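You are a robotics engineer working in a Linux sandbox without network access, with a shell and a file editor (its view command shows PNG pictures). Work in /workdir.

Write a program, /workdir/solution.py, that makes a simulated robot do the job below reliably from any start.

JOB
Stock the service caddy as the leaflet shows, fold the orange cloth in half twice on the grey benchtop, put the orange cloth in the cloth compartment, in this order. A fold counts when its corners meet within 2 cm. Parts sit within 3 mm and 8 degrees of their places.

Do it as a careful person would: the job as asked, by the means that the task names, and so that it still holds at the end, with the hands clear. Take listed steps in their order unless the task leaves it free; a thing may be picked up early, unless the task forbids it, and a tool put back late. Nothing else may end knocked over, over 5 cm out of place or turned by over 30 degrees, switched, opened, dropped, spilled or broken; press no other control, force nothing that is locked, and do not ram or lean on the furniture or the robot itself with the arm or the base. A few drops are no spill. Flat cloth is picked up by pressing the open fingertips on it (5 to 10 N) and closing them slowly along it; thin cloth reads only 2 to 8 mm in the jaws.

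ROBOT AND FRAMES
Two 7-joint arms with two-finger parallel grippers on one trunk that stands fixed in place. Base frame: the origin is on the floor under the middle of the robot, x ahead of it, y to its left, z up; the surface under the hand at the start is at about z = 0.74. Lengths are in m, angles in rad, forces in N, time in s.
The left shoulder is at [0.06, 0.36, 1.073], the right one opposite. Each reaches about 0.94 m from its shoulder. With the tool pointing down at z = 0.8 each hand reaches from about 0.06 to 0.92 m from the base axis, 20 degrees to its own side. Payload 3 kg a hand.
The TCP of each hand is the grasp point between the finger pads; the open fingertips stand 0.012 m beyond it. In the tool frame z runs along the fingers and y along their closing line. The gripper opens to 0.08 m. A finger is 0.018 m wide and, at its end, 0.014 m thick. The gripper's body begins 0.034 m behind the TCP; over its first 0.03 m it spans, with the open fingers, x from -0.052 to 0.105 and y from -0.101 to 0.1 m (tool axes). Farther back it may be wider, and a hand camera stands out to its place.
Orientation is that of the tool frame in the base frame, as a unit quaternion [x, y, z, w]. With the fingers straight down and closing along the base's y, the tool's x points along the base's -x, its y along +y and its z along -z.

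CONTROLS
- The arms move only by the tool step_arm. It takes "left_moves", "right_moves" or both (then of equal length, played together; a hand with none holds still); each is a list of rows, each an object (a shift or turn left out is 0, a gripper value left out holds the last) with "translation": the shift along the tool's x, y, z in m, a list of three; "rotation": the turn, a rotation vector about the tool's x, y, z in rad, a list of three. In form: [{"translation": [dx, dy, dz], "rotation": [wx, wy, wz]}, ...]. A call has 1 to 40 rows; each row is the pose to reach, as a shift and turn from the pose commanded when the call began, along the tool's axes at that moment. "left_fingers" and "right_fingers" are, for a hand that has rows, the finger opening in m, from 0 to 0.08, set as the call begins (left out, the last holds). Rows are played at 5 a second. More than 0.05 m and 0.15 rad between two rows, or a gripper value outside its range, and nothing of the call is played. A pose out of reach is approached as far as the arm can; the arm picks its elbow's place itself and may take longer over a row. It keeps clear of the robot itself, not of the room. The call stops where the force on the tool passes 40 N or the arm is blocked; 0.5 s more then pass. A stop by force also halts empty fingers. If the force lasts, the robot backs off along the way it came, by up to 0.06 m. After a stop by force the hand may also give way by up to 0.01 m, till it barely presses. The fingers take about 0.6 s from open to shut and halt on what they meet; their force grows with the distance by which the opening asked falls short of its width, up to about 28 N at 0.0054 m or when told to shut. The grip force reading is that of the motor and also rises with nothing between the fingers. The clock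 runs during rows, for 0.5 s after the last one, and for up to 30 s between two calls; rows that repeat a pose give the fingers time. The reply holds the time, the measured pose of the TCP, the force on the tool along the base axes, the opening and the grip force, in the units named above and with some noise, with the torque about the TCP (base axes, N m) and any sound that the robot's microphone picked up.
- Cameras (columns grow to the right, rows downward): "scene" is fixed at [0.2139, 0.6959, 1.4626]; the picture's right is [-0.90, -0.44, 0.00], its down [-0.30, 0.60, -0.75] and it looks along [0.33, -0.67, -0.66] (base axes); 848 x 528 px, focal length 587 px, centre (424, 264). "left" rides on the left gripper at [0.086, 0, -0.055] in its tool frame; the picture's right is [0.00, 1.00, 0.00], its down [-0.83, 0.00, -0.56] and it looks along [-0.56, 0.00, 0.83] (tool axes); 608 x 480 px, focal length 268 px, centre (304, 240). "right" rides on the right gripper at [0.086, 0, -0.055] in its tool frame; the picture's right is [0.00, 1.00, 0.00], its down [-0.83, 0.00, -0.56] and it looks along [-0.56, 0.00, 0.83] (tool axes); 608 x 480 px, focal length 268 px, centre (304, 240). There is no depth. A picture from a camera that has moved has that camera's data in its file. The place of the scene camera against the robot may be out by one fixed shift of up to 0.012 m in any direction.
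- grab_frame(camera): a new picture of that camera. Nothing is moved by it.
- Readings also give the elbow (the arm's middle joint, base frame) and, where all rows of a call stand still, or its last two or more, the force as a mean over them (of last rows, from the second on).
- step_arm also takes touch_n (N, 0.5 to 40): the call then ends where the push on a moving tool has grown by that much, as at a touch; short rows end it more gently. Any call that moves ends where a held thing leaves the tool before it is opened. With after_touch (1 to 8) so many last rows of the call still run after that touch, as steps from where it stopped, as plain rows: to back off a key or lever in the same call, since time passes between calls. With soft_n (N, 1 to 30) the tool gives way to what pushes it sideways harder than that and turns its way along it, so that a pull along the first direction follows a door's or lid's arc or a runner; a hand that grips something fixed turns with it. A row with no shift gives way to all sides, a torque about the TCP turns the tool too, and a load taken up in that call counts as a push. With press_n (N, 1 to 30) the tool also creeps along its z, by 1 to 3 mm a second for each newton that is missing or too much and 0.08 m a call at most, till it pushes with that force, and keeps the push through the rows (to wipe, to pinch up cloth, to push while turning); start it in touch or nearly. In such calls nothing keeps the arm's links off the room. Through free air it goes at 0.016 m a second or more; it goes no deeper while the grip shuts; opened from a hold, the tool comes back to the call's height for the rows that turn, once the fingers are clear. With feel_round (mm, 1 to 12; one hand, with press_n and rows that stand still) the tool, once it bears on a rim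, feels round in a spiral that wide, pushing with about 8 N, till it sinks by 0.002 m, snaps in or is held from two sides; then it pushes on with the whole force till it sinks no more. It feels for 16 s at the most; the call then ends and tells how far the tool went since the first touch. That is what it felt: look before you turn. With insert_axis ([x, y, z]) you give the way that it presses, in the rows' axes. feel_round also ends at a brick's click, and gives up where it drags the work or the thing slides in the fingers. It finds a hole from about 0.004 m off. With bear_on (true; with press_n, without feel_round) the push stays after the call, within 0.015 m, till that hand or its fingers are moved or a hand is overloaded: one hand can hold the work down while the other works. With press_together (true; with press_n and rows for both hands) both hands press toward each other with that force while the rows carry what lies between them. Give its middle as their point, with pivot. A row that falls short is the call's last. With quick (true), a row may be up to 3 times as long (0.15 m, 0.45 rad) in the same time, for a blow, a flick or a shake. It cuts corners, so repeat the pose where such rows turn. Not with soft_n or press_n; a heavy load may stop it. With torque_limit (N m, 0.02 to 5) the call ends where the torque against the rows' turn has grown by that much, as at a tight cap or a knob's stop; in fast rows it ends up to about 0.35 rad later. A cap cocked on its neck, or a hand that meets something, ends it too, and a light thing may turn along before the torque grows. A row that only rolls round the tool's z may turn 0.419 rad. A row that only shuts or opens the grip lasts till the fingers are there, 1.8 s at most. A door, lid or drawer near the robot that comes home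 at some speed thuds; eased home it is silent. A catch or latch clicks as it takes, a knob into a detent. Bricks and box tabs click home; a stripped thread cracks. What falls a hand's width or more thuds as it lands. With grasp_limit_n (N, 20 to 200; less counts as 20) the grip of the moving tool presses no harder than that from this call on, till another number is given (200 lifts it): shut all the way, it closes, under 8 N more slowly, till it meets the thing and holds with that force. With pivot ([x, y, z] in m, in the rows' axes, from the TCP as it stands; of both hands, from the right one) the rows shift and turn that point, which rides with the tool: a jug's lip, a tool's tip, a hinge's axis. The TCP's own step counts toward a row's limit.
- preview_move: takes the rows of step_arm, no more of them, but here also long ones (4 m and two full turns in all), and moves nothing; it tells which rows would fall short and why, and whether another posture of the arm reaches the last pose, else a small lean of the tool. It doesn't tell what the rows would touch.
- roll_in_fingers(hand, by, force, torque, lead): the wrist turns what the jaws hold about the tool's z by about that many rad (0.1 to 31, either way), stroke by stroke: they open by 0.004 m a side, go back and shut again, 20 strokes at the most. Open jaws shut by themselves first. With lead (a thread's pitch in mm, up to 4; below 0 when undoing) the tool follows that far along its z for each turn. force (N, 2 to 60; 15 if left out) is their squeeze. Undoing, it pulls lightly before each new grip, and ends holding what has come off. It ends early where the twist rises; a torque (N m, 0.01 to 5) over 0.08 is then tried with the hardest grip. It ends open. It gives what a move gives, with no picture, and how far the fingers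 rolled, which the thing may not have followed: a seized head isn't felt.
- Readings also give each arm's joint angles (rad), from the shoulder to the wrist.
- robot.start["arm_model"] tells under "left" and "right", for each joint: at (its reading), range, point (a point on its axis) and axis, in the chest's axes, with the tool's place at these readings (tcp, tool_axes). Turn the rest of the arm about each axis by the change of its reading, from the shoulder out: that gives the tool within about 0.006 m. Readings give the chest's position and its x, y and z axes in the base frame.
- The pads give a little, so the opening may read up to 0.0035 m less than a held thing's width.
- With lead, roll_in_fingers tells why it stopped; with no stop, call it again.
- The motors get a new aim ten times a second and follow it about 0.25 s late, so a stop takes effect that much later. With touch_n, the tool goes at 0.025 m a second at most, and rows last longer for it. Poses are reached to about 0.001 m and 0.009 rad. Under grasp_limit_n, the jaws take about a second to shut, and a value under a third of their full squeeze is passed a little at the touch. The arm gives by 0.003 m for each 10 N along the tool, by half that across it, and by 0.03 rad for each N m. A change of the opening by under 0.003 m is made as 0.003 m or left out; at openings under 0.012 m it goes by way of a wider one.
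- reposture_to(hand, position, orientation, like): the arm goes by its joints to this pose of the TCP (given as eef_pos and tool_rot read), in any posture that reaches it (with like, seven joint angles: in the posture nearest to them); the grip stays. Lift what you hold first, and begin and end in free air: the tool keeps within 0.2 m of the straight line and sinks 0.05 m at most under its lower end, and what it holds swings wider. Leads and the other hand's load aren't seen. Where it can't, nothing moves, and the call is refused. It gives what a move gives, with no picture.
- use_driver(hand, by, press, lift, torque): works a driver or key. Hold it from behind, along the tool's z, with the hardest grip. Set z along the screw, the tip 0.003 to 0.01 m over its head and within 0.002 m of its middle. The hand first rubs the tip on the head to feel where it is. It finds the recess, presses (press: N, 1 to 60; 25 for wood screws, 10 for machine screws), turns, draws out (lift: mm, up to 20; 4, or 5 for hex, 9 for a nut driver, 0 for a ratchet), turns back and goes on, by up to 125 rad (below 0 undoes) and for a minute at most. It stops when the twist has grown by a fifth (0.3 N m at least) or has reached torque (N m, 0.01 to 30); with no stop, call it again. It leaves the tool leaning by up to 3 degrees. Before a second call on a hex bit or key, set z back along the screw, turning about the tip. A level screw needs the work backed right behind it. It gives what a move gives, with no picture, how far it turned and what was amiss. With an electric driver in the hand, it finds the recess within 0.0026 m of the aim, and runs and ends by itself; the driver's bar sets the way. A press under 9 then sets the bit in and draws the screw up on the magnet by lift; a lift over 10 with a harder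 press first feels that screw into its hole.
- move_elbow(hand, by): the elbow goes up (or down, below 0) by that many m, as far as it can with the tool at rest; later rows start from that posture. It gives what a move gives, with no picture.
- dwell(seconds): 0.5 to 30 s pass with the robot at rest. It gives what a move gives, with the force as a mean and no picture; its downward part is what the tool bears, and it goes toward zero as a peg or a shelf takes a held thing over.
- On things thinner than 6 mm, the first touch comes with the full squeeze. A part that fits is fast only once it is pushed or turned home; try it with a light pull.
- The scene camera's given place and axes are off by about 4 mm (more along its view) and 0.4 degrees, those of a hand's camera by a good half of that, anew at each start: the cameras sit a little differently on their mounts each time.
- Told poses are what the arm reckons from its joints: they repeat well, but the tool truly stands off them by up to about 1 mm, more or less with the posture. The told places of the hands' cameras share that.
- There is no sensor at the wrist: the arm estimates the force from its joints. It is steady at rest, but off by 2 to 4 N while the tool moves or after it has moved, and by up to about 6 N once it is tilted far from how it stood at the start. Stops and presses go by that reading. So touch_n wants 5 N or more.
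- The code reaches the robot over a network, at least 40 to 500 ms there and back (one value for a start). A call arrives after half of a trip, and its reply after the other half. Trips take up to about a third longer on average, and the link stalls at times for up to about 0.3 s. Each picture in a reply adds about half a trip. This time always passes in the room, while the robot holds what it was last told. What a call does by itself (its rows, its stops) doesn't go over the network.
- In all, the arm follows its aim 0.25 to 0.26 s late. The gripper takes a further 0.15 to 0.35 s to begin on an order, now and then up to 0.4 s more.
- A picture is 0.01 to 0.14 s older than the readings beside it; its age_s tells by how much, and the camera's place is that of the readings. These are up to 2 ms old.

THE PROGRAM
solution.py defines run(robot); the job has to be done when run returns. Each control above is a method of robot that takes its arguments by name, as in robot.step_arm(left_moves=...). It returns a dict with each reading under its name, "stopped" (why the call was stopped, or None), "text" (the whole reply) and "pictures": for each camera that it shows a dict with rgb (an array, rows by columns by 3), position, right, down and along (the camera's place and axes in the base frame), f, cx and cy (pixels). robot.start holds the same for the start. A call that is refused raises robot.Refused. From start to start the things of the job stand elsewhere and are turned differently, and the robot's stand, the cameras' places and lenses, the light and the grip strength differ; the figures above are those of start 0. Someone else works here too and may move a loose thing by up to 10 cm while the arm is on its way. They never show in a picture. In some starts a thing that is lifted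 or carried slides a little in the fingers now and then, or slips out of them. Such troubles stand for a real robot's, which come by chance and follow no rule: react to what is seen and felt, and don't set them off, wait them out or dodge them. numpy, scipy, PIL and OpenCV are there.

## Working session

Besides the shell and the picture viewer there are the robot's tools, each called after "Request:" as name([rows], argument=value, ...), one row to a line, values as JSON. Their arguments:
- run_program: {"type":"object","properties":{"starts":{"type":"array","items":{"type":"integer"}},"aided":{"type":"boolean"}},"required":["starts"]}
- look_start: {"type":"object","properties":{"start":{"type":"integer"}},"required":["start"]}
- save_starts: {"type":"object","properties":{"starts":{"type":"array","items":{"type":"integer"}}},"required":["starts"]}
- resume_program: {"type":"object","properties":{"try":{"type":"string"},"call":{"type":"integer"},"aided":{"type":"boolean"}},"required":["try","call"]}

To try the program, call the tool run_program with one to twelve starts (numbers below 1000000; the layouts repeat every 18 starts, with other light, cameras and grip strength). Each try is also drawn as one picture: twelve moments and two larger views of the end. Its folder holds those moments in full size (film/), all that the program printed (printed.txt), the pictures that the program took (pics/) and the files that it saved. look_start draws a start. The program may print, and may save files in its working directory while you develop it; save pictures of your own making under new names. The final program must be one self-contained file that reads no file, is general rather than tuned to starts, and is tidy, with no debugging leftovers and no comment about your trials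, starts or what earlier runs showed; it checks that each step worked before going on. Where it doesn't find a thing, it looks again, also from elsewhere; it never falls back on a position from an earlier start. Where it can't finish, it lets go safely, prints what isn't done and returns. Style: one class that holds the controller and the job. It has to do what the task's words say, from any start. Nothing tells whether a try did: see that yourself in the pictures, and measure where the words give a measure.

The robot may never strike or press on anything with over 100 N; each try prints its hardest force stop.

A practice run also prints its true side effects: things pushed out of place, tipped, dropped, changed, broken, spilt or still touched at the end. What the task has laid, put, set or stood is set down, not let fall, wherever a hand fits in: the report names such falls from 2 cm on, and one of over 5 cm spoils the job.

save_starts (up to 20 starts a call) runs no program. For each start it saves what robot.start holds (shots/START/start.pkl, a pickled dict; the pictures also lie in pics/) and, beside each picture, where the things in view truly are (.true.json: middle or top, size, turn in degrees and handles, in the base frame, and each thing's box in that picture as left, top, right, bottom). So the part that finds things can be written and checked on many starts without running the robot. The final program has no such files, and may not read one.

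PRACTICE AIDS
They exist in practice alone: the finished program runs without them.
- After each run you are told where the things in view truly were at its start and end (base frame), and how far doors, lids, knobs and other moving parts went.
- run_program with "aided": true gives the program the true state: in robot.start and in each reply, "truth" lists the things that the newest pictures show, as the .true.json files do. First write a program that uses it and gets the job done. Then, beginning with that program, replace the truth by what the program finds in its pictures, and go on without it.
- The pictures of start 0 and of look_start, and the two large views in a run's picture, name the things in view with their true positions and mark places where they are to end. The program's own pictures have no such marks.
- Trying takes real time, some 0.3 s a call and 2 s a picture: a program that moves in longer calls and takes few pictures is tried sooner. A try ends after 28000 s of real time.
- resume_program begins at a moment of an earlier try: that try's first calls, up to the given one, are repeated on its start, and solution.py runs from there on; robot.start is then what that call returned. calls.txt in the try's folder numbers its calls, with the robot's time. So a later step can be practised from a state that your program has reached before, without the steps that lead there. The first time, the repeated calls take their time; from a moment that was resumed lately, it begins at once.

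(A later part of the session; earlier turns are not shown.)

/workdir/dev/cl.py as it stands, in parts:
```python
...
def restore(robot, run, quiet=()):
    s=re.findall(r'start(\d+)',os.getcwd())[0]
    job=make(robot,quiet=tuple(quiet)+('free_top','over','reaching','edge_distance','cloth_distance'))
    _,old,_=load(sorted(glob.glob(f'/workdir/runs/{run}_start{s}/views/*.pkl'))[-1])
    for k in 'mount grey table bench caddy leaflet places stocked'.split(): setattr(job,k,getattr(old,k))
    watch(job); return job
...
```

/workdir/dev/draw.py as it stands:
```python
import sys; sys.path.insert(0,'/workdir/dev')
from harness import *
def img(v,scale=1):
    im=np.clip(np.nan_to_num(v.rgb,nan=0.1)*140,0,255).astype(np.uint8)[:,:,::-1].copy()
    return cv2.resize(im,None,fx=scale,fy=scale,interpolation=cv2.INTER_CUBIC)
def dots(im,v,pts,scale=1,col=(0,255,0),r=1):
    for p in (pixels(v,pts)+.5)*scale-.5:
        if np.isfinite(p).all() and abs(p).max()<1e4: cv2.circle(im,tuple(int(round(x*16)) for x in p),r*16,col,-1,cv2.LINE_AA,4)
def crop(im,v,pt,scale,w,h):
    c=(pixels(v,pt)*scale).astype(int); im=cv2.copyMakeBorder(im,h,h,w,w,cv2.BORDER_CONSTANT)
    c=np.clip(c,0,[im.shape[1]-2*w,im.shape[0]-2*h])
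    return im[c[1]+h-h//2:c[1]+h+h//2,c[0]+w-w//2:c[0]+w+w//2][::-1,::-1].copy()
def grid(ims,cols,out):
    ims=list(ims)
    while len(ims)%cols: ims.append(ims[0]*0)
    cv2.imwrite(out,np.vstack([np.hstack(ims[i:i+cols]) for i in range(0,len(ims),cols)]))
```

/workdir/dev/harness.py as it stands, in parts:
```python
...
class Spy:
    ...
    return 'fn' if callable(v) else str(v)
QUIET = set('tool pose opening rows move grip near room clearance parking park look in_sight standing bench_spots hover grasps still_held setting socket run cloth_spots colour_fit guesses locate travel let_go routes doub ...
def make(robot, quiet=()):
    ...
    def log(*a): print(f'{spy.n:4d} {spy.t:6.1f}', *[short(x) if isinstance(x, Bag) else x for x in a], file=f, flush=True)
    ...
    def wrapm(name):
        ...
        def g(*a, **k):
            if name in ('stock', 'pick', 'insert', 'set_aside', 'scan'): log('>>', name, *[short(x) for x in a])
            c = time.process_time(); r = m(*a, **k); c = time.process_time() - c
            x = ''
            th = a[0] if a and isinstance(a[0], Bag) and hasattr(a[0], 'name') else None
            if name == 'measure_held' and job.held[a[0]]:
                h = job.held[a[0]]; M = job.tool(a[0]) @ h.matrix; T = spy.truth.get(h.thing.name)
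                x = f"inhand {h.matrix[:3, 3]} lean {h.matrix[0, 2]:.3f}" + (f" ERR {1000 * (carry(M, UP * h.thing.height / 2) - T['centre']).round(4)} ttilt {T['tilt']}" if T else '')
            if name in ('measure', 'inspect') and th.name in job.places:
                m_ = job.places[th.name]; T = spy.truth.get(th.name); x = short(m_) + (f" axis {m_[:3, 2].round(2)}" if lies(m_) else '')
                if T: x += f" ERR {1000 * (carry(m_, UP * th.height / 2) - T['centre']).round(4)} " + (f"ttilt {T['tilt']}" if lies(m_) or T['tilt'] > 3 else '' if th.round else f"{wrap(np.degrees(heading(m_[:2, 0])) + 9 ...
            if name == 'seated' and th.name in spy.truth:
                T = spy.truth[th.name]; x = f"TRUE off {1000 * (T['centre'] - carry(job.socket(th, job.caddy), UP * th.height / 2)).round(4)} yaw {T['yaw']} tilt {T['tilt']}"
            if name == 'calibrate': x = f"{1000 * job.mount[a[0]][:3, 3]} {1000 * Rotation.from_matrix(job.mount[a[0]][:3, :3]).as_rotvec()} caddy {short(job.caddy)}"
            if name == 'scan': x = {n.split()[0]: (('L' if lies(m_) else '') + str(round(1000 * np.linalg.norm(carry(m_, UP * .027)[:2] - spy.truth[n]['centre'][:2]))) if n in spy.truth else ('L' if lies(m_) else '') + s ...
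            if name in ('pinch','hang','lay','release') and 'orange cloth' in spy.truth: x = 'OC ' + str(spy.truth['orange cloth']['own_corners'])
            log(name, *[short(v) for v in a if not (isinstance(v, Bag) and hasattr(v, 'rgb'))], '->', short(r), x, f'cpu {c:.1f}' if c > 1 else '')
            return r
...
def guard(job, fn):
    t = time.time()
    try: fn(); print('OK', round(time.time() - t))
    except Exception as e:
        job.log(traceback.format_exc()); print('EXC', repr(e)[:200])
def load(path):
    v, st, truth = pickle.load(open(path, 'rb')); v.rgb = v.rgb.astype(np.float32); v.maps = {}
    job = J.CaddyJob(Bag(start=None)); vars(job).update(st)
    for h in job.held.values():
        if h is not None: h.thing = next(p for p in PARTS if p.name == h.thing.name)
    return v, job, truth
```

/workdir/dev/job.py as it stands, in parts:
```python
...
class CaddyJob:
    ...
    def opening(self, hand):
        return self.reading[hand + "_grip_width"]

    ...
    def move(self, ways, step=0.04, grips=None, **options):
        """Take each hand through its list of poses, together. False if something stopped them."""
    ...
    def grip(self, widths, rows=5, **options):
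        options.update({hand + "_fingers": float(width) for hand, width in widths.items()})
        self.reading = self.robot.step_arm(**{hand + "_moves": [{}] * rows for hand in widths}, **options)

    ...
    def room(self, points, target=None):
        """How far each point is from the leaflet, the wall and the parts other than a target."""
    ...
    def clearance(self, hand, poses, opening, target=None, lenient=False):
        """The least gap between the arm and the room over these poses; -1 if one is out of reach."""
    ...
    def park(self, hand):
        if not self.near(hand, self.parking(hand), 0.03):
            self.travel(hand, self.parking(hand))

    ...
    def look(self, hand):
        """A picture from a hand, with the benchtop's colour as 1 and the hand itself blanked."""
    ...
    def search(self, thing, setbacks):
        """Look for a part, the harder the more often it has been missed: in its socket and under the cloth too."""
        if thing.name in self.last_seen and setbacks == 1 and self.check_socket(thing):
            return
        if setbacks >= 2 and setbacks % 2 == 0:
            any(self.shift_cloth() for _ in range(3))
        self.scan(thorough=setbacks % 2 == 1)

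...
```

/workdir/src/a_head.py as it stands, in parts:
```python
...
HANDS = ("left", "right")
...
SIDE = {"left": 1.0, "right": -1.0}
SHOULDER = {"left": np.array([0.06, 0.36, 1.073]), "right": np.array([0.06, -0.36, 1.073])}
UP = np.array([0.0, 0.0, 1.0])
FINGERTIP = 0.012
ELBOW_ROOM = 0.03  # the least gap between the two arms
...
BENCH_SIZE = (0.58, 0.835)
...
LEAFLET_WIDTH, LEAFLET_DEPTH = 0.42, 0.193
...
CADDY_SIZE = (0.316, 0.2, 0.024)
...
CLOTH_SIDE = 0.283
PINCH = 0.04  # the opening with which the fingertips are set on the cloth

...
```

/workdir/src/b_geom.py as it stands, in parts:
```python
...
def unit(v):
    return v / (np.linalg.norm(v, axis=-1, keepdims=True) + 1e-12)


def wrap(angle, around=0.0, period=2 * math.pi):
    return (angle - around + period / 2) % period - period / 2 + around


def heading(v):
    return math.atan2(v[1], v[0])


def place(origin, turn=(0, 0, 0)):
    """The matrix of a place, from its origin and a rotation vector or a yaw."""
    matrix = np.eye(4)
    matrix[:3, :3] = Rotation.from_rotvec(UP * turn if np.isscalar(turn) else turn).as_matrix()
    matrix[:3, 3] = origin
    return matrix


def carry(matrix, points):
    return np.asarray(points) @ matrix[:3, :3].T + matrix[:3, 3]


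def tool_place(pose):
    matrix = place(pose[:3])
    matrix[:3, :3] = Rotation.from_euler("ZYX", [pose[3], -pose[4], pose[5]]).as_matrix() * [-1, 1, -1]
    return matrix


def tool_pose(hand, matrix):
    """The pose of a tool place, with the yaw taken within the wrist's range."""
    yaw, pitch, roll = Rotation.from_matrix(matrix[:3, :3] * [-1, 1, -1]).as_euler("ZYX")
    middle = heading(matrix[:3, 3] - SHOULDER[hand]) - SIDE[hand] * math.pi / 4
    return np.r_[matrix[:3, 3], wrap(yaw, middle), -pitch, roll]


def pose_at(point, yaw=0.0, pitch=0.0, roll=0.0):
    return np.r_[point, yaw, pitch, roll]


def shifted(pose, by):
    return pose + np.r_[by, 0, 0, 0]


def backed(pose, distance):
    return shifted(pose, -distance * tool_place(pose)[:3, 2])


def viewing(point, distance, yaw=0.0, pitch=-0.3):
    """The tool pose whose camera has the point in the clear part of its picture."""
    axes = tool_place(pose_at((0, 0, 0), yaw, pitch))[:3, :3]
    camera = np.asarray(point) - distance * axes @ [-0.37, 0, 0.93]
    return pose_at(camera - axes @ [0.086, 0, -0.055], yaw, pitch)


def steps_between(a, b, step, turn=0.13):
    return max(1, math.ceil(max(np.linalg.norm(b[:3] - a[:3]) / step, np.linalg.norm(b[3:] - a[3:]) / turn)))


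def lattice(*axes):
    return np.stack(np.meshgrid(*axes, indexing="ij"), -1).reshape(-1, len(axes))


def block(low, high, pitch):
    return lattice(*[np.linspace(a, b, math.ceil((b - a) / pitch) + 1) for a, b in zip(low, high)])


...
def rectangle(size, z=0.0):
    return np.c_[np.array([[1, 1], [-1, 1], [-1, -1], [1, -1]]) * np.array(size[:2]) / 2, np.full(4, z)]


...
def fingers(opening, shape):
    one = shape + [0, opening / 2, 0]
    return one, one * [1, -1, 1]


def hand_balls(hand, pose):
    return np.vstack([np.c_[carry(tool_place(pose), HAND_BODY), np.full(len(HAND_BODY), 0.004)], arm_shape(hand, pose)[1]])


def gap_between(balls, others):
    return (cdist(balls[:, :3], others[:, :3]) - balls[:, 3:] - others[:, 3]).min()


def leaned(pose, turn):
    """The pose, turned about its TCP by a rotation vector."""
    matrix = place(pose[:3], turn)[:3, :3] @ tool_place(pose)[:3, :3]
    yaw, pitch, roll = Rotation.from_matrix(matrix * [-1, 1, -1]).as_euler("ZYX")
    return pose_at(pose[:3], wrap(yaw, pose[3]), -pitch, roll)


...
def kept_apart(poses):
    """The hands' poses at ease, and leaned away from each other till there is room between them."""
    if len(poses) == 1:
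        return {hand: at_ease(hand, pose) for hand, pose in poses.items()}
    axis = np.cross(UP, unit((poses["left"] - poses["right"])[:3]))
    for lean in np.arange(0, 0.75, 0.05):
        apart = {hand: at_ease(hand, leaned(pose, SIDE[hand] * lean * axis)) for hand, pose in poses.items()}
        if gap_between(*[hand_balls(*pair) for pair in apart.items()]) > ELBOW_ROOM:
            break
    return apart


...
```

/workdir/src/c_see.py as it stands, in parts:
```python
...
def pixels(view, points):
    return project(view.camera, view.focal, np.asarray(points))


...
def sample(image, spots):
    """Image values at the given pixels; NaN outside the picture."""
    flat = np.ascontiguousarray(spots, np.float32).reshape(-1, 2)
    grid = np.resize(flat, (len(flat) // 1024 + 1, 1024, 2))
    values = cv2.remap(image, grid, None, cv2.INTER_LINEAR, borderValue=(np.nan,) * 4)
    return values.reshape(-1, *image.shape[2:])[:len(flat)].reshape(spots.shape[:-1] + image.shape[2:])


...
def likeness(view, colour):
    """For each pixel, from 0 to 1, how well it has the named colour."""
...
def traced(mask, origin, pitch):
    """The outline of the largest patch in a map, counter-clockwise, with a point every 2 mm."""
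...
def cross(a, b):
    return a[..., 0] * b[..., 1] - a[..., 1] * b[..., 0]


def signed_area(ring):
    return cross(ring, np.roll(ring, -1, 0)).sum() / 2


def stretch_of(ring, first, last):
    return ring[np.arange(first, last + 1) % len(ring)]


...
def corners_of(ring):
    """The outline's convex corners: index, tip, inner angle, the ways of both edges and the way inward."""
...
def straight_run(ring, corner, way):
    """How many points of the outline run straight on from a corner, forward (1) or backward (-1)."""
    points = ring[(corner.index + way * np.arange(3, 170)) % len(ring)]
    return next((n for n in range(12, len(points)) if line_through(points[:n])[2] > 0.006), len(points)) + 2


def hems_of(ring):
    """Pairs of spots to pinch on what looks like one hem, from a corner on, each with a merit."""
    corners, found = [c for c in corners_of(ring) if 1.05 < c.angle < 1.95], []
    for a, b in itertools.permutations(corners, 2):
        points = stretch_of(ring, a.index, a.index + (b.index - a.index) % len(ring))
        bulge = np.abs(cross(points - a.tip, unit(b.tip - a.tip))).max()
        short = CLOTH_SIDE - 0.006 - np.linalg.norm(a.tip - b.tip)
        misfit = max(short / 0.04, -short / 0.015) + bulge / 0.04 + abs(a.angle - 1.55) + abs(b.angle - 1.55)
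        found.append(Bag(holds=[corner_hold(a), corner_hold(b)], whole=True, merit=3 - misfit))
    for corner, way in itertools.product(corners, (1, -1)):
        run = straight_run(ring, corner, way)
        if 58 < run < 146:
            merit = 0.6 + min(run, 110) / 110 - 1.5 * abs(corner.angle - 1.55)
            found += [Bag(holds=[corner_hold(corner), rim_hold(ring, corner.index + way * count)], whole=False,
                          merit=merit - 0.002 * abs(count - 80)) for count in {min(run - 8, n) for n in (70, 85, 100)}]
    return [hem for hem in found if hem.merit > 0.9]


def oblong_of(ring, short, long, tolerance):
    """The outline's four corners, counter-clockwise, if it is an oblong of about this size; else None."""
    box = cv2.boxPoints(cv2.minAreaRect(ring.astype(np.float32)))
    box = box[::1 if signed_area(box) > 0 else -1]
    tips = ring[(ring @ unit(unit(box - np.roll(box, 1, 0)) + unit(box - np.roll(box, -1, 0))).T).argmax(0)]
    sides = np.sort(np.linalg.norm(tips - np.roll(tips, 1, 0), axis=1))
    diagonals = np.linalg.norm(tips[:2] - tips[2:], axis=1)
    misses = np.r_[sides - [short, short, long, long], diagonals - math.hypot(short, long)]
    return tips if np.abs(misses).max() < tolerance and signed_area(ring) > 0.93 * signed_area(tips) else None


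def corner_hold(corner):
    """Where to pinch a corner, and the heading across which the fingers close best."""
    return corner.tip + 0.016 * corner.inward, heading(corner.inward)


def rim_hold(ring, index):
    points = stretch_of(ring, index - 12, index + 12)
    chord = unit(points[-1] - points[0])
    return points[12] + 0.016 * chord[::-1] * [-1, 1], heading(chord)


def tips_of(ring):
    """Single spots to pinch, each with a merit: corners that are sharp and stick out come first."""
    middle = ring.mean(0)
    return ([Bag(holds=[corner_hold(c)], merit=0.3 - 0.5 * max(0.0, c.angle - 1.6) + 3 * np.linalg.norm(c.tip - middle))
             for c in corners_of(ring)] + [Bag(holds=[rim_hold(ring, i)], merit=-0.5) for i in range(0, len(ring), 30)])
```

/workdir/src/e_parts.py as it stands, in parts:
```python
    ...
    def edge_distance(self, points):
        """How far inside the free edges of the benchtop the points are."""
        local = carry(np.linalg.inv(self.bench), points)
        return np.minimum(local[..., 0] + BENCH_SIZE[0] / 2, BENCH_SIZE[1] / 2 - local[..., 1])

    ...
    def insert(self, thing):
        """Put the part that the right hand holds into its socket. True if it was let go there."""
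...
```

View /tmp/a.png

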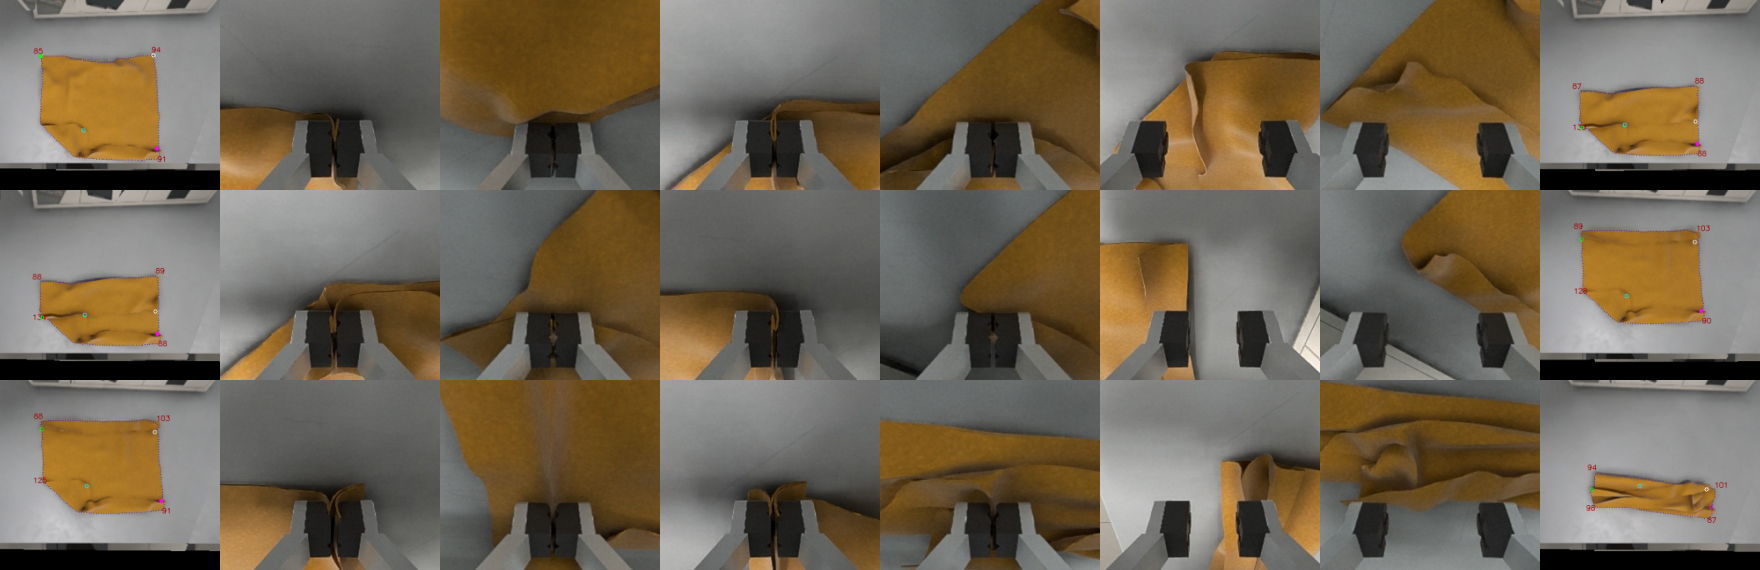

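```bash
cd /workdir
python - <<'EOF'
s=open('src/c_see.py').read()
a=s.index('def hems_of'); b=s.index('def oblong_of')
s=s[:a]+'''def hems_of(ring):
    """Pairs of spots to pinch on what looks like one hem, from a corner on, each with a merit."""
    corners, found = [c for c in corners_of(ring) if 1.05 < c.angle < 1.95], []
    openness = signed_area(ring) / CLOTH_SIDE**2
    for a, b in itertools.permutations(corners, 2):
        points = stretch_of(ring, a.index, a.index + (b.index - a.index) % len(ring))
        bulge = np.abs(cross(points - a.tip, unit(b.tip - a.tip))).max()
        short = CLOTH_SIDE - 0.006 - np.linalg.norm(a.tip - b.tip)
        misfit = max(short / 0.04, -short / 0.015) + bulge / 0.04 + abs(a.angle - 1.55) + abs(b.angle - 1.55)
        found.append(Bag(holds=[hem_hold(a, 1), hem_hold(b, -1)], whole=True, merit=2 + 1.4 * openness - misfit))
    for corner, way in itertools.product(corners, (1, -1)):
        run = straight_run(ring, corner, way)
        if 58 < run < 146 and openness > 0.3:
            merit = 0.6 + min(run, 110) / 110 - 1.5 * abs(corner.angle - 1.55)
            found += [Bag(holds=[hem_hold(corner, way), rim_hold(ring, corner.index + way * count)], whole=False,
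                          merit=merit + 0.001 * (count - 100)) for count in {min(run - 6, n) for n in (85, 100, 115)}]
    return [hem for hem in found if hem.merit > 0.9]


'''+s[b:]
a=s.index('def corner_hold'); b=s.index('def tips_of')
s=s[:a]+'''def corner_hold(corner):
    """Where to pinch a corner, and the heading across which the fingers close best."""
    return corner.tip + 0.023 * corner.inward, heading(corner.inward)


def hem_hold(corner, way):
    """The same, for fingers that close square to the hem that runs on from the corner this way."""
    return corner.tip + HEM_INSET * (corner.ahead + corner.behind), heading(corner.inward) - way * math.pi / 4


def rim_hold(ring, index):
    points = stretch_of(ring, index - 12, index + 12)
    chord = unit(points[-1] - points[0])
    return points[12] + HEM_INSET * chord[::-1] * [-1, 1], heading(chord)


'''+s[b:]
open('src/c_see.py','w').write(s)
s=open('src/a_head.py').read()
s=s.replace('''PINCH = 0.04''','''HEM_INSET = 0.014  # how far from its edges the cloth is pinched
PINCH = 0.04''')
open('src/a_head.py','w').write(s)
EOF
cat > src/f_cloth.py <<'EOF'

    # ------------------------------------------------------------ handling the cloth

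    def free_top(self):
        """The corners (near right, far left) of the benchtop between its edges, the leaflet and the caddy."""
        foot = carry(self.leaflet, lattice([0], [-LEAFLET_WIDTH / 2, LEAFLET_WIDTH / 2], [0]))[:, 0].mean()
        right = carry(self.caddy, rectangle(CADDY_SIZE))[:, 1].max()
        near, left, _ = carry(self.bench, [-BENCH_SIZE[0] / 2, BENCH_SIZE[1] / 2, 0])
        return np.array([near, right]), np.array([min(foot, near + 0.42), left])

    def over(self, spot, height=0.0):
        """The TCP's place when the fingertips are this high over a spot of the bench."""
        return np.r_[spot[:2], self.table + FINGERTIP + height]

    def aloof(self, poses):
        """Poses above these, from which the hands come to them and to which they withdraw."""
        aside = 0.08 * (len(poses) - 1)
        return kept_apart({hand: pose_at(self.over(pose[:2] + [0, SIDE[hand] * aside], 0.16), pose[3])
                           for hand, pose in poses.items()})

    def passable(self, stops):
        """Whether the hands can go through these poses without coming near the room or each other."""
        for a, b in zip(stops, stops[1:]):
            count = max(steps_between(a[hand], b[hand], 0.03, 0.25) for hand in a)
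            tracks = {hand: np.linspace(a[hand], b[hand], count + 1)[1:] for hand in a}
            if any(self.clearance(hand, track, PINCH, "cloth", True) < 0.005 for hand, track in tracks.items()):
                return False
            if len(a) > 1 and any(arms_gap(dict(zip(tracks, poses))) < 0.02 for poses in zip(*tracks.values())):
                return False
        return True

    def follow(self, stops, step=0.04, **options):
        """Take the hands through a list of poses by hand. True if they arrive."""
        return (self.move({hand: [stop[hand] for stop in stops] for hand in stops[0]}, step, **options)
                and all(self.near(hand, pose, 0.008) for hand, pose in stops[-1].items()))

    def outline(self, views):
        """The outline of the orange patch that the views show on the benchtop; None if there is none."""
        low, high = self.free_top()
        axes = [np.arange(a, b, 0.001) for a, b in zip(low - [0.02, 0.24], high + [0.1, 0.02])]
        spots = lattice(*axes, [self.table + 0.002])
        shown = np.fmin.reduce([sample(likeness(view, "orange"), pixels(view, spots)) for view in views])
        self.views = views
        return traced(shown.reshape(len(axes[0]), -1) > 0.5, spots[0, :2], 0.001)

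    def see_cloth(self):
        """The outline of the cloth as both hands see it from above."""
        low, high = self.free_top()
        goals = {hand: viewing(np.r_[(low + high) / 2 + [0, SIDE[hand] * 0.16], self.table], 0.36, 0, -0.25) for hand in HANDS}
        risen = {hand: shifted(self.pose(hand), UP * max(0, self.table + 0.17 - self.pose(hand)[2])) for hand in HANDS}
        self.follow([risen, goals], grips={hand: PINCH for hand in HANDS})
        return self.outline([self.look(hand) for hand in HANDS])

    def pinch_options(self, hand, spot, yaw):
        """The ways to pinch at a spot that the room allows, the best first: upright and with this yaw."""
        reach, found = spot - SHOULDER[hand][:2], []
        for turn, pitch in itertools.product(np.arange(-8, 8) * math.pi / 8, (0, 0.2, 0.4, 0.55, -0.2, -0.35)):
            pose = tool_pose(hand, tool_place(pose_at(self.over(spot), yaw + turn, pitch)))
            twist = SIDE[hand] * (pose[3] - 0.6 * heading(reach)) + 0.4
            tips = carry(tool_place(pose), np.vstack(fingers(PINCH, np.zeros((1, 3)))))
            if (abs(twist) < 1.9 and self.edge_distance(tips).min() > 0
                    and self.clearance(hand, [pose, shifted(pose, UP * 0.03)], PINCH, "cloth") > 0.008):
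                cost = abs(wrap(turn, 0, math.pi)) + 2 * abs(pitch) + 0.3 * abs(twist) + 3 * np.linalg.norm(reach)
                found.append(Bag(hand=hand, pose=pose, cost=cost, balls=hand_balls(hand, pose)))
        return sorted(found, key=lambda option: option.cost)

    def pinch_poses(self, holds):
        """The best poses, by hand, to pinch the cloth at one or two spots; None if there are none."""
        choices = []
        for hands in itertools.permutations(HANDS, len(holds)):
            if sum(SIDE[hand] * spot[1] for hand, (spot, _) in zip(hands, holds)) > -0.04 or len(holds) == 1:
                choices += itertools.product(*[self.pinch_options(hand, *hold) for hand, hold in zip(hands, holds)])
        choices = (choice for choice in sorted(choices, key=lambda options: sum(option.cost for option in options))
                   if len(choice) == 1 or gap_between(choice[0].balls, choice[1].balls) > ELBOW_ROOM)
        for choice in itertools.islice(choices, 8):
            poses = {option.hand: option.pose for option in choice}
            if self.passable([{hand: self.pose(hand) for hand in poses}, self.aloof(poses), lifted(poses, 0.03)]):
                return poses
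        return None

    def pinch(self, poses):
        """Pinch the cloth up with these hands. If one of them misses it, all let go."""
        for hand in set(HANDS) - set(poses):
            self.park(hand)
        taken = self.follow([self.aloof(poses), lifted(poses, 0.03)], grips={hand: PINCH for hand in poses})
        for hand, pose in poses.items():
            taken = taken and (self.gather(hand, pose, PINCH) or self.gather(hand, pose, PINCH + 0.014))
        if not taken:
            self.release(list(poses))
        return taken

    def gather(self, hand, pose, opening):
        """Press the open fingertips on the cloth and close them along it. True if they hold it."""
        if abs(self.opening(hand) - opening) > 0.005:
            self.move({hand: [shifted(pose, UP * 0.03)]}, 0.015)
            self.grip({hand: opening}, 4)
        self.move({hand: [shifted(pose, UP * 0.003)]}, 0.005, touch_n=10)
        self.grip({hand: opening}, 3, press_n=7)
        self.grip({hand: 0}, 2, press_n=7)
        if self.reading["stopped"]:
            self.grip({hand: 0})
        return 0.001 < self.opening(hand) < 0.015

    def release(self, hands):
        self.grip({hand: PINCH for hand in hands}, 4)
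        poses = {hand: self.pose(hand) for hand in hands}
        self.follow([lifted(poses, 0.02), lifted(poses, 0.05), self.aloof(poses)])

    def lead(self, stops, step=0.025):
        """Take the held cloth through these poses. If that fails, it is put down over the bench."""
        hands = list(stops[0])
        if self.follow(stops, step) and all(self.opening(hand) > 0.0005 for hand in hands):
            return True
        low, high = self.free_top()
        poses = {hand: self.pose(hand) for hand in hands}
        middle = np.mean([pose[:2] for hand, pose in poses.items() if self.opening(hand) > 0.0005] or [low], axis=0)
        shift = np.clip(middle, low + 0.13, high - 0.13) - middle
        spots = {hand: np.clip(pose[:2] + shift, low + 0.03, high - 0.09) for hand, pose in poses.items()}
        self.follow([kept_apart({hand: pose_at(self.over(spots[hand], max(0.04, share * (pose[2] - self.table))), pose[3])
                                 for hand, pose in poses.items()}) for share in (1, 0.5, 0)], 0.025)
        self.release(hands)
        return False

    def hang(self, hands, bulk, spot, length):
        """Peel the held cloth off the bench from over its bulk, till it hangs free over the spot."""
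        start = {hand: self.pose(hand) for hand in hands}
        middle = np.mean([pose[:2] for pose in start.values()], axis=0)
        turn = wrap(math.pi / 2 - heading(start["left"] - start["right"])) if len(hands) > 1 else 0.0
        bulk = np.clip(bulk, *[corner + inset for corner, inset in zip(self.free_top(), (0.12, -0.12))])
        course = np.array([np.r_[middle, 0.02, 0], np.r_[(middle + bulk) / 2, 0.3 * length, 0.2],
                           np.r_[(middle + 3 * bulk) / 4, 0.6 * length, 0.5],
                           np.r_[(bulk + spot) / 2, 0.9 * length, 0.8], np.r_[spot, length, 1]])
        stops = [lifted(start, 0.02)]
        for x, y, height, share in subdivided(course, 3):
            poses = {}
            for hand, pose in start.items():
                yaw = SIDE[hand] * np.clip(SIDE[hand] * (pose[3] + turn), -2.0, 0.9) if len(hands) > 1 else -SIDE[hand] * 0.6
                offset = carry(place((x, y, 0), share * turn), np.r_[(pose[:2] - middle) * (1 - 0.03 * share), 0])
                poses[hand] = pose_at(self.over(offset, height), pose[3] + share * (yaw - pose[3]),
                                      *pose[4:] * max(0, 1 - 3 * share))
            stops.append(kept_apart(poses))
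        return self.lead(stops + stops[-1:] * 6)

    def trail(self, hands, course):
        """Take the hands, as they stand to each other, through shifts at heights: (x, y, height)."""
        start = {hand: self.pose(hand) for hand in hands}
        return self.lead([kept_apart({hand: pose_at(self.over(pose[:2] + (x, y), height), pose[3])
                                      for hand, pose in start.items()}) for x, y, height in course], 0.02)

    def draw_out(self, hands, bulk):
        """Hang the cloth from one point and lay it along the bench: its lowest corner trails."""
        low, high = self.free_top()
        course = ((0, 0.055, 0.36), (0, 0.13, 0.32), (0, 0.3, 0.17), (0, 0.45, 0.03), (0, 0.49, 0.006))
        if self.hang(hands, bulk, np.array([(low[0] + high[0]) / 2, low[1] + 0.04]), 0.395) and self.trail(hands, course):
            self.release(hands)

    def spread(self, plan, bulk):
        """Hang the cloth from two points of a hem and lay it down toward the robot.

        If it hangs from two corners and comes to lie square, it is folded half way there.
        """
        low, high = self.free_top()
        hem = self.pose("left")[:2] - self.pose("right")[:2]
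        foldable = plan.whole and cross(hem, bulk - self.pose("right")[:2]) > 0
        spot = np.array([min(high[0] - 0.05, low[0] + 0.36), np.clip(0, low[1] + 0.2, high[1] - 0.2)])
        more = 0.0 if plan.whole else 0.02
        if not (self.hang(HANDS, bulk, spot, 0.29 + more) and self.trail(HANDS, (
                (-0.03, 0, 0.255 + more), (-0.09, 0, 0.22 + more), (-0.16, 0, 0.185 + more), (-0.22, 0, 0.15 + more)))):
            return
        corners = self.trailing_corners() if foldable else None
        rest = min(0.11 + more, self.pose("left")[0] - low[0] - 0.025)
        if (self.fold_forward(corners) if corners else
                self.trail(HANDS, ((-0.55 * rest, 0, 0.08), (-0.9 * rest, 0, 0.03), (-rest, 0, 0.006)))):
            self.release(HANDS)

    def trailing_corners(self):
        """Where the two corners lie that trail behind the hands, by hand; None unless they lie square."""
        found = {}
        for hand in HANDS:
            ring = self.outline([self.look(hand)])
            expected = self.pose(hand)[:2] + [0.175, SIDE[hand] * HEM_INSET]
            for corner in [] if ring is None else corners_of(ring):
                if np.linalg.norm(corner.tip - expected) < 0.04 and abs(corner.angle - math.pi / 2) < 0.3:
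                    found[hand] = corner.tip
        self.log("#", found)
        if len(found) < 2 or abs(np.linalg.norm(found["left"] - found["right"]) - CLOTH_SIDE + 0.004) > 0.014:
            return None
        return found

    def fold_forward(self, corners):
        """Carry the held corners forward in an arc, onto those that lie on the bench."""
        hem = unit(corners["left"] - corners["right"])
        back = hem[::-1] * [-1, 1]
        stops = []
        for behind, height in ((0.16, 0.12), (0.13, 0.11), (0.09, 0.095), (0.055, 0.065), (0.03, 0.035), (0.018, 0.016),
                               (HEM_INSET, 0.005), (HEM_INSET, 0.005)):
            stops.append(kept_apart({hand: pose_at(self.over(corners[hand] + behind * back - SIDE[hand] * HEM_INSET * hem, height),
                                                   self.pose(hand)[3]) for hand in HANDS}))
        return self.lead(stops, 0.02)

    def take_cloth(self, plans):
        """Pinch the cloth as the best plan that the room allows has it. Returns that plan, or None."""
        for plan in sorted(plans, key=lambda plan: -plan.merit - 0.1 * self.chance.normal()):
            poses = self.pinch_poses(plan.holds)
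            if poses is not None:
                plan.hands = list(poses)
                self.log("PLAN", plan)
                return plan if self.pinch(poses) else None
        return None

    def shift_cloth(self):
        """Lift the cloth off whatever it may hide, and heap it up on the freest spot of the bench."""
        ring = self.see_cloth()
        plan = None if ring is None else self.take_cloth(tips_of(ring))
        if plan is None:
            return False
        (hand,), bulk, (low, high) = plan.hands, ring.mean(0), self.free_top()
        spots = block(np.r_[low + 0.13, self.table + 0.02], np.r_[high - [0.1, 0.13], self.table + 0.02], 0.01)
        spot = spots[np.argmax(np.minimum(self.room(spots), np.linalg.norm(spots[:, :2] - bulk, axis=1) - 0.09))]
        if self.hang([hand], bulk, bulk, 0.395):
            x, y = spot[:2] - self.pose(hand)[:2]
            if self.trail([hand], ((0, 0, 0.45), (x, y, 0.45), (x, y, 0.25), (x, y, 0.05))):
                self.release([hand])
        self.mishap, self.refuted = True, []
        return True

    def fold_once(self):
        """Work the cloth open and fold it in half. Returns the corners of the oblong."""
        for _ in range(12):
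            ring = self.see_cloth()
            if ring is None:
                continue
            oblong = oblong_of(ring, CLOTH_SIDE / 2, CLOTH_SIDE, 0.016)
            if oblong is not None:
                return oblong
            plan = self.take_cloth(hems_of(ring) + tips_of(ring))
            if plan and len(plan.hands) > 1:
                self.spread(plan, ring.mean(0))
            elif plan:
                self.draw_out(plan.hands, ring.mean(0))
        raise RuntimeError("the cloth could not be spread out and folded")
EOF
python - <<'EOF'
s=open('/workdir/src/b_geom.py').read()
s=s.replace('''def leaned(pose, turn):''','''def arms_gap(poses):
    return gap_between(*[hand_balls(hand, pose) for hand, pose in poses.items()])


def leaned(pose, turn):''').replace('''gap_between(*[hand_balls(*pair) for pair in apart.items()]) > ELBOW_ROOM''','arms_gap(apart) > ELBOW_ROOM')
s=s.replace('''def backed(pose''','''def lifted(poses, by):
    return {hand: shifted(pose, UP * by) for hand, pose in poses.items()}


def backed(pose''').replace('''def lattice(''','''def subdivided(course, count):
    return np.vstack([np.linspace(a, b, count + 1)[1:] for a, b in zip(course, course[1:])])


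def lattice(''')
open('/workdir/src/b_geom.py','w').write(s)
s=open('/workdir/dev/harness.py').read()
s=s.replace("pinch_options'.split())","pinch_options aloof passable follow outline gather'.split())").replace("('pinch','hang','lay','release')","('pinch','hang','trail','release','fold_forward','trailing_corners')")
open('/workdir/dev/harness.py','w').write(s)
EOF
sh dev/build.sh; grep -n "upward\|at_ease" src/e_parts.py
cat > solution.py <<'EOF'
import sys
sys.path.insert(0, '/workdir/dev')
from x1 import *
def run(robot):
    job = restore(robot,'015',quiet=('lead','pinch_poses','take_cloth')); job.spy.cap=600
    guard(job, job.fold_once)
EOF
```

```text
(no output)
```

Request:
resume_program(try="015_start5", call=204, aided=true)

```text
start 5: the program ran to its end; ended at 495 s after 37 calls; force stops 0; side effects: none; picture: runs/019_start5/film.png
truly, at the start (base frame, m): white cleaner bottle middle [0.373, 0.054, 0.776], turned 152.0 degrees; black battery pack middle [0.698, 0.254, 0.769], turned 89.0 degrees; green screw tube middle [0.532, 0.179, 0.769], turned 71.0 degrees; brown oil bottle middle [0.423, 0.228, 0.77], turned -49.0 degrees; yellow grease pot middle [0.301, 0.086, 0.76], turned -54.0 degrees; purple fuse box middle [0.304, 0.007, 0.76], turned -100.0 degrees; blue servo tester middle [0.498, 0.258, 0.767], turned 123.0 degrees; red horn box middle [0.452, 0.111, 0.761], turned -155.0 degrees; orange cloth middle [0.389, -0.144, 0.761], its own corners [[0.489, -0.13, 0.741], [0.423, -0.193, 0.741], [0.333, -0.155, 0.743], [0.438, -0.104, 0.76]], 21% lying open; grey benchtop top [0.543, -0.125, 0.74], turned -90.0 degrees; cloth compartment top [0.396, -0.403, 0.744], turned -90.0 degrees; service caddy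 leaflet middle [0.698, 0.0, 0.873], turned -88.0 degrees; service caddy middle [0.455, -0.403, 0.752], turned -90.0 degrees
truly, at the end (base frame, m): white cleaner bottle middle [0.583, -0.333, 0.78], turned -149.0 degrees; black battery pack middle [0.583, -0.379, 0.773], turned 90.0 degrees; green screw tube middle [0.583, -0.427, 0.773], turned 132.0 degrees; brown oil bottle middle [0.583, -0.474, 0.774], turned 6.0 degrees; yellow grease pot middle [0.521, -0.333, 0.764], turned -46.0 degrees; purple fuse box middle [0.521, -0.379, 0.764], turned -90.0 degrees; blue servo tester middle [0.522, -0.427, 0.771], turned 90.0 degrees; red horn box middle [0.521, -0.474, 0.765], turned -90.0 degrees; orange cloth middle [0.437, 0.012, 0.744], its own corners [[0.506, 0.157, 0.741], [0.497, 0.145, 0.766], [0.494, -0.13, 0.742], [0.501, -0.135, 0.742]], 48% lying open; grey benchtop top [0.543, -0.125, 0.74], turned -90.0 degrees; cloth compartment top [0.396, -0.403, 0.744], turned -90.0 degrees; service caddy leaflet middle [0.698, 0.0, 0.873], turned -88.0 degrees; service caddy middle [0.455, -0.403, 0.752], turned -90.0 degrees
OK 202
```

```bash
cd /workdir && grep -v '  \. ' runs/019_start5/log.txt | cut -c1-220 | head -40;  grep 'STOP\|reach' runs/019_start5/log.txt | cut -c1-250; python dev/cl.py 5 0.8 019_start5
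```

```text
   3  414.7 see_cloth -> arr(504, 2)  
   3  414.7 TRUE [[0.507, 0.192, 0.741], [0.331, 0.088, 0.757], [0.287, -0.091, 0.742], [0.508, -0.084, 0.744]] 0.76 0.762
   3  414.7 PLAN {holds=(([0.4921, -0.071], 1.6956), ([0.4917, 0.1747], -1.5324)) whole=True merit=2.4937 hands=(right, left)}
  10  433.4 pinch {right:[0.4921, -0.071, 0.7524, 1.6956, -0.0, 0.0], left:[0.4917, 0.1747, 0.7524, -1.5324, -0.0, 0.0]} -> True OC [[0.492, 0.193, 0.742], [0.344, 0.085, 0.757], [0.305, -0.1, 0.742], [0.493, -0.079, 0.7
  11  440.3 hang (left, right) [0.3892, 0.0408] [0.5517, 0.0] 0.2900 -> True OC [[0.552, 0.139, 1.027], [0.564, 0.124, 0.77], [0.555, -0.149, 0.769], [0.553, -0.126, 1.047]] 
  12  444.0 trail (left, right) ((-0.0300, 0, 0.2550), (-0.0900, 0, 0.2200), (-0.1600, 0, 0.1850), (-0.2200, 0, 0.1500)) -> True OC [[0.332, 0.14, 0.891], [0.498, 0.127, 0.756], [0.509, -0.145, 0.741], [0.332, -0.126, 0.
  14  444.0 # {'right': array([ 0.506 , -0.1439])}
  14  444.0 trailing_corners -> None OC [[0.332, 0.14, 0.891], [0.498, 0.127, 0.756], [0.509, -0.145, 0.741], [0.332, -0.126, 0.911]] 
  15  447.3 trail (left, right) ((-0.0318, 0, 0.0800), (-0.0520, 0, 0.0300), (-0.0578, 0, 0.0060)) -> True OC [[0.273, 0.141, 0.748], [0.494, 0.127, 0.756], [0.507, -0.149, 0.741], [0.275, -0.125, 0.767]] 
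  17  451.7 release (left, right) -> None OC [[0.286, 0.141, 0.742], [0.494, 0.127, 0.756], [0.507, -0.149, 0.741], [0.301, -0.139, 0.749]] 
  17  451.7 spread {holds=(([0.4921, -0.071], 1.6956), ([0.4917, 0.1747], -1.5324)) whole=True merit=2.4937 hands=(right, left)} [0.3892, 0.0408] -> None  
  20  455.3 see_cloth -> arr(530, 2)  
  20  455.3 TRUE [[0.286, 0.141, 0.742], [0.494, 0.127, 0.756], [0.507, -0.149, 0.741], [0.301, -0.139, 0.749]] 0.84 0.757
  20  455.3 PLAN {holds=(([0.4903, -0.1339], 1.5475), ([0.4905, 0.1146], -1.7595)) whole=True merit=2.5355 hands=(right, left)}
  27  470.2 pinch {right:[0.4903, -0.1339, 0.7524, 1.5475, -0.0, 0.0], left:[0.4905, 0.1146, 0.7524, -1.7595, -0.0, 0.0]} -> True OC [[0.305, 0.14, 0.742], [0.492, 0.123, 0.767], [0.491, -0.147, 0.742], [0.316, -0.141, 0
  28  477.2 hang (left, right) [0.3813, -0.0058] [0.5517, 0.0] 0.2900 -> True OC [[0.54, 0.155, 0.769], [0.551, 0.129, 1.053], [0.551, -0.135, 1.028], [0.551, -0.131, 0.762]] 
  29  480.8 trail (left, right) ((-0.0300, 0, 0.2550), (-0.0900, 0, 0.2200), (-0.1600, 0, 0.1850), (-0.2200, 0, 0.1500)) -> True OC [[0.498, 0.157, 0.741], [0.332, 0.13, 0.916], [0.331, -0.134, 0.892], [0.5, -0.133, 0.75
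  31  480.8 # {'left': array([0.4949, 0.1528]), 'right': array([ 0.5043, -0.1291])}
  31  480.8 trailing_corners -> {left:[0.4949, 0.1528], right:[0.5043, -0.1291]} OC [[0.498, 0.157, 0.741], [0.332, 0.129, 0.916], [0.331, -0.134, 0.892], [0.5, -0.133, 0.75]] 
  32  485.3 fold_forward {left:[0.4949, 0.1528], right:[0.5043, -0.1291]} -> True OC [[0.506, 0.157, 0.741], [0.483, 0.146, 0.771], [0.489, -0.13, 0.745], [0.501, -0.135, 0.744]] 
  34  489.8 release (left, right) -> None OC [[0.506, 0.157, 0.741], [0.497, 0.145, 0.766], [0.494, -0.13, 0.742], [0.501, -0.135, 0.742]] 
  34  489.8 spread {holds=(([0.4903, -0.1339], 1.5475), ([0.4905, 0.1146], -1.7595)) whole=True merit=2.5355 hands=(right, left)} [0.3813, -0.0058] -> None  
  37  494.2 see_cloth -> arr(428, 2)  
  37  494.2 TRUE [[0.506, 0.157, 0.741], [0.497, 0.145, 0.766], [0.494, -0.13, 0.742], [0.501, -0.135, 0.742]] 0.48 0.766
  37  494.2 fold_once -> [[0.37, -0.135], [0.5002, -0.132], [0.504, 0.1564], [0.3695, 0.1613]]  cpu 1.5
```

View /tmp/a.png

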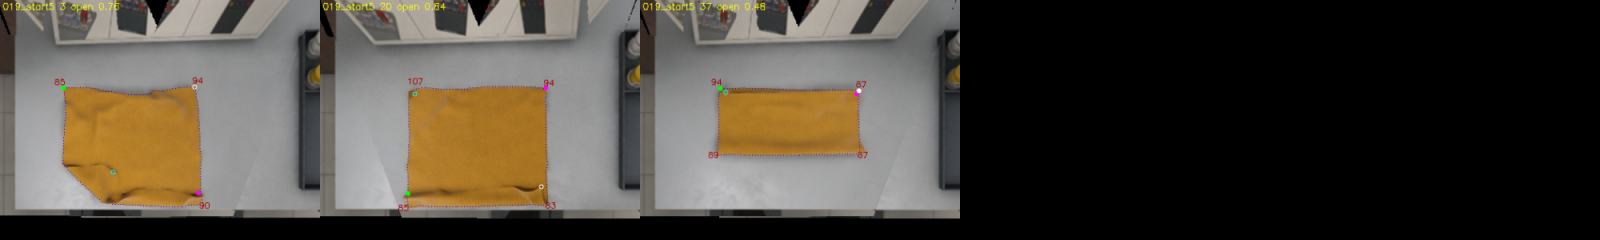

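```bash
cd /workdir && ls runs/019_start5/pics runs/019_start5/views | tr '\n' ' '; python - <<'EOF'
import sys; sys.path.insert(0,'dev')
from draw import *
import glob
ims=[]
for p in sorted(glob.glob('runs/019_start5/views/*.pkl')):
    v,job,T=load(p)
    if v.hand!='left': continue
    c=np.array(T['orange cloth']['own_corners'][1]); u=pixels(v,c[None])[0].astype(int)
    im=np.clip(np.nan_to_num(v.rgb)*150,0,255).astype(np.uint8)[:,:,::-1]
    im=cv2.copyMakeBorder(im,60,60,60,60,0)
    ims.append(cv2.resize(im[u[1]+15:u[1]+105,u[0]+15:u[0]+105],(300,300),interpolation=cv2.INTER_CUBIC))
grid(ims,5,'/tmp/a.png')
EOF
```

```text
runs/019_start5/pics: 246_right.json 246_right.png 248_left.json 248_left.png 249_right.json 249_right.png 260_left.json 260_left.png 261_right.json 261_right.png 266_left.json 266_left.png 267_right.json 267_right.png 278_left.json 278_left.png 279_right.json 279_right.png 285_left.json 285_left.png 286_right.json 286_right.png  runs/019_start5/views: 0002.pkl 0003.pkl 0013.pkl 0014.pkl 0019.pkl 0020.pkl 0030.pkl 0031.pkl 0036.pkl 0037.pkl 
```

View /tmp/a.png

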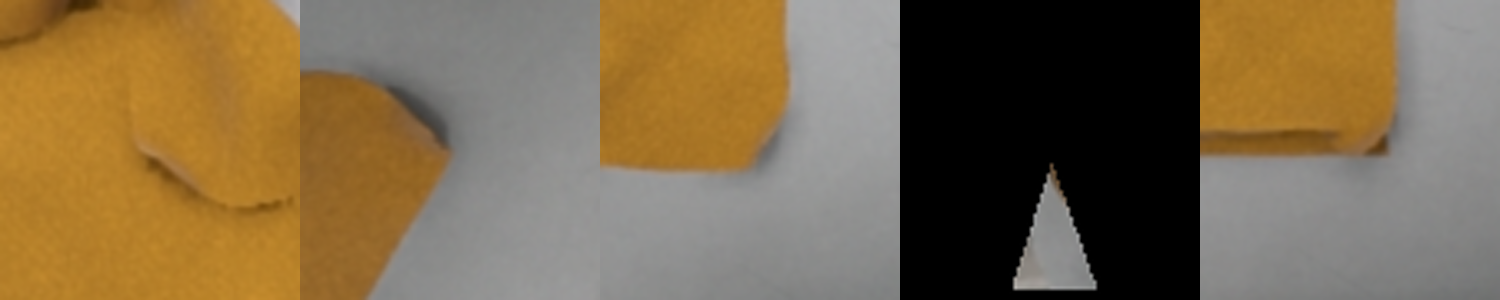

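```bash
cd /workdir && awk '$1>=147 && $1<=204' runs/015_start5/log.txt | grep -o '^ *[0-9]* .*\(OC\|TRUE\).*' | sed -E 's/\{[^}]*\}//; s/\(-?[0-9][^)]*\)//' | cut -c1-190; grep -h TRUE runs/015*/log.txt runs/016*/log.txt | grep -v "TRUE off" | python -c "
import sys,re,numpy as np
z=[]
for l in sys.stdin:
    m=re.search(r'(\[\[.*\]\]) (\S+)',l)
    if float(m.group(2))>.6: z.append(tuple(round(c[2]-.74,3) for c in eval(m.group(1))))
print(sorted(set(z)))"
```

```text
 147  267.0 TRUE [[0.489, -0.13, 0.741], [0.423, -0.193, 0.741], [0.333, -0.155, 0.743], [0.438, -0.104, 0.76]] 0.21 0.822
 154  287.9 release (right) -> None OC [[0.489, -0.13, 0.741], [0.423, -0.193, 0.741], [0.335, -0.149, 0.744], [0.439, -0.102, 0.761]] 
 154  287.9 pinch  -> False OC [[0.489, -0.13, 0.741], [0.423, -0.193, 0.741], [0.335, -0.149, 0.744], [0.439, -0.102, 0.761]] 
 157  292.0 TRUE [[0.489, -0.13, 0.741], [0.423, -0.193, 0.741], [0.335, -0.149, 0.744], [0.439, -0.102, 0.761]] 0.22 0.808
 162  307.8 pinch  -> True OC [[0.494, -0.127, 0.751], [0.422, -0.195, 0.741], [0.335, -0.149, 0.744], [0.44, -0.102, 0.762]] 
 163  314.4 hang (right) [0.3952, -0.1418] [0.4254, -0.2623] 0.3950 -> True OC [[0.447, -0.247, 1.141], [0.45, -0.267, 0.991], [0.402, -0.281, 0.834], [0.41, -0.224, 0.893]] 
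 164  322.1 lay (right) [0.0, 0.5121] 0.3800 -> True OC [[0.444, 0.265, 0.754], [0.429, 0.108, 0.741], [0.382, -0.076, 0.741], [0.418, 0.052, 0.741]] 
 166  325.4 release (right) -> None OC [[0.439, 0.266, 0.752], [0.429, 0.108, 0.741], [0.382, -0.076, 0.741], [0.418, 0.052, 0.741]] 
 169  329.8 TRUE [[0.439, 0.266, 0.752], [0.429, 0.108, 0.741], [0.382, -0.076, 0.741], [0.418, 0.052, 0.741]] 0.4 0.769
 175  344.9 release (right, left) -> None OC [[0.438, 0.265, 0.752], [0.429, 0.108, 0.741], [0.38, -0.079, 0.742], [0.418, 0.053, 0.741]] 
 175  344.9 pinch  -> False OC [[0.438, 0.265, 0.752], [0.429, 0.108, 0.741], [0.38, -0.079, 0.742], [0.418, 0.053, 0.741]] 
 178  349.4 TRUE [[0.438, 0.265, 0.752], [0.429, 0.108, 0.741], [0.38, -0.079, 0.742], [0.418, 0.053, 0.741]] 0.41 0.769
 187  370.4 release (right, left) -> None OC [[0.433, 0.265, 0.749], [0.427, 0.103, 0.741], [0.382, -0.084, 0.748], [0.417, 0.053, 0.741]] 
 187  370.4 pinch  -> False OC [[0.433, 0.265, 0.749], [0.427, 0.103, 0.741], [0.382, -0.084, 0.748], [0.417, 0.053, 0.741]] 
 190  376.1 TRUE [[0.433, 0.265, 0.749], [0.427, 0.103, 0.741], [0.382, -0.084, 0.748], [0.417, 0.053, 0.741]] 0.42 0.769
 197  392.9 pinch  -> True OC [[0.429, 0.261, 0.748], [0.43, 0.097, 0.741], [0.378, -0.078, 0.74], [0.418, 0.053, 0.741]] 
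 198  399.0 hang (left, right) [0.4008, 0.0864] [0.5867, 0.0] 0.3050 -> True OC [[0.593, 0.153, 0.778], [0.575, 0.081, 0.97], [0.592, -0.085, 1.029], [0.601, -0.081, 0.793]] 
 199  404.7 lay (left, right) [-0.3175, 0.0] 0.2930 -> True OC [[0.507, 0.192, 0.741], [0.33, 0.085, 0.755], [0.283, -0.084, 0.741], [0.508, -0.084, 0.744]] 
 201  408.3 release (right, left) -> None OC [[0.507, 0.192, 0.741], [0.331, 0.088, 0.757], [0.287, -0.091, 0.742], [0.508, -0.084, 0.744]] 
 204  412.8 TRUE [[0.507, 0.192, 0.741], [0.331, 0.088, 0.757], [0.287, -0.091, 0.742], [0.508, -0.084, 0.744]] 0.76 0.762
[(0.001, 0.001, 0.001, 0.003), (0.001, 0.001, 0.005, 0.003), (0.001, 0.017, 0.002, 0.004), (0.001, 0.017, 0.002, 0.005), (0.004, 0.017, 0.002, 0.001), (0.005, 0.017, 0.002, 0.0), (0.005, 0.017, 0.002, 0.009), (0.006, 0.017, 0.002, 0.001), (0.006, 0.017, 0.008, 0.001), (0.008, 0.017, 0.001, 0.001), (0.008, 0.017, 0.002, 0.004), (0.009, 0.017, 0.002, 0.003), (0.011, 0.017, 0.001, 0.001), (0.011, 0.017, 0.002, 0.001), (0.012, 0.017, 0.001, 0.001), (0.016, 0.017, 0.001, 0.001), (0.016, 0.017, 0.007, 0.001), (0.016, 0.017, 0.011, 0.001), (0.023, 0.011, 0.014, 0.008), (0.028, 0.017, 0.005, 0.001)]
```

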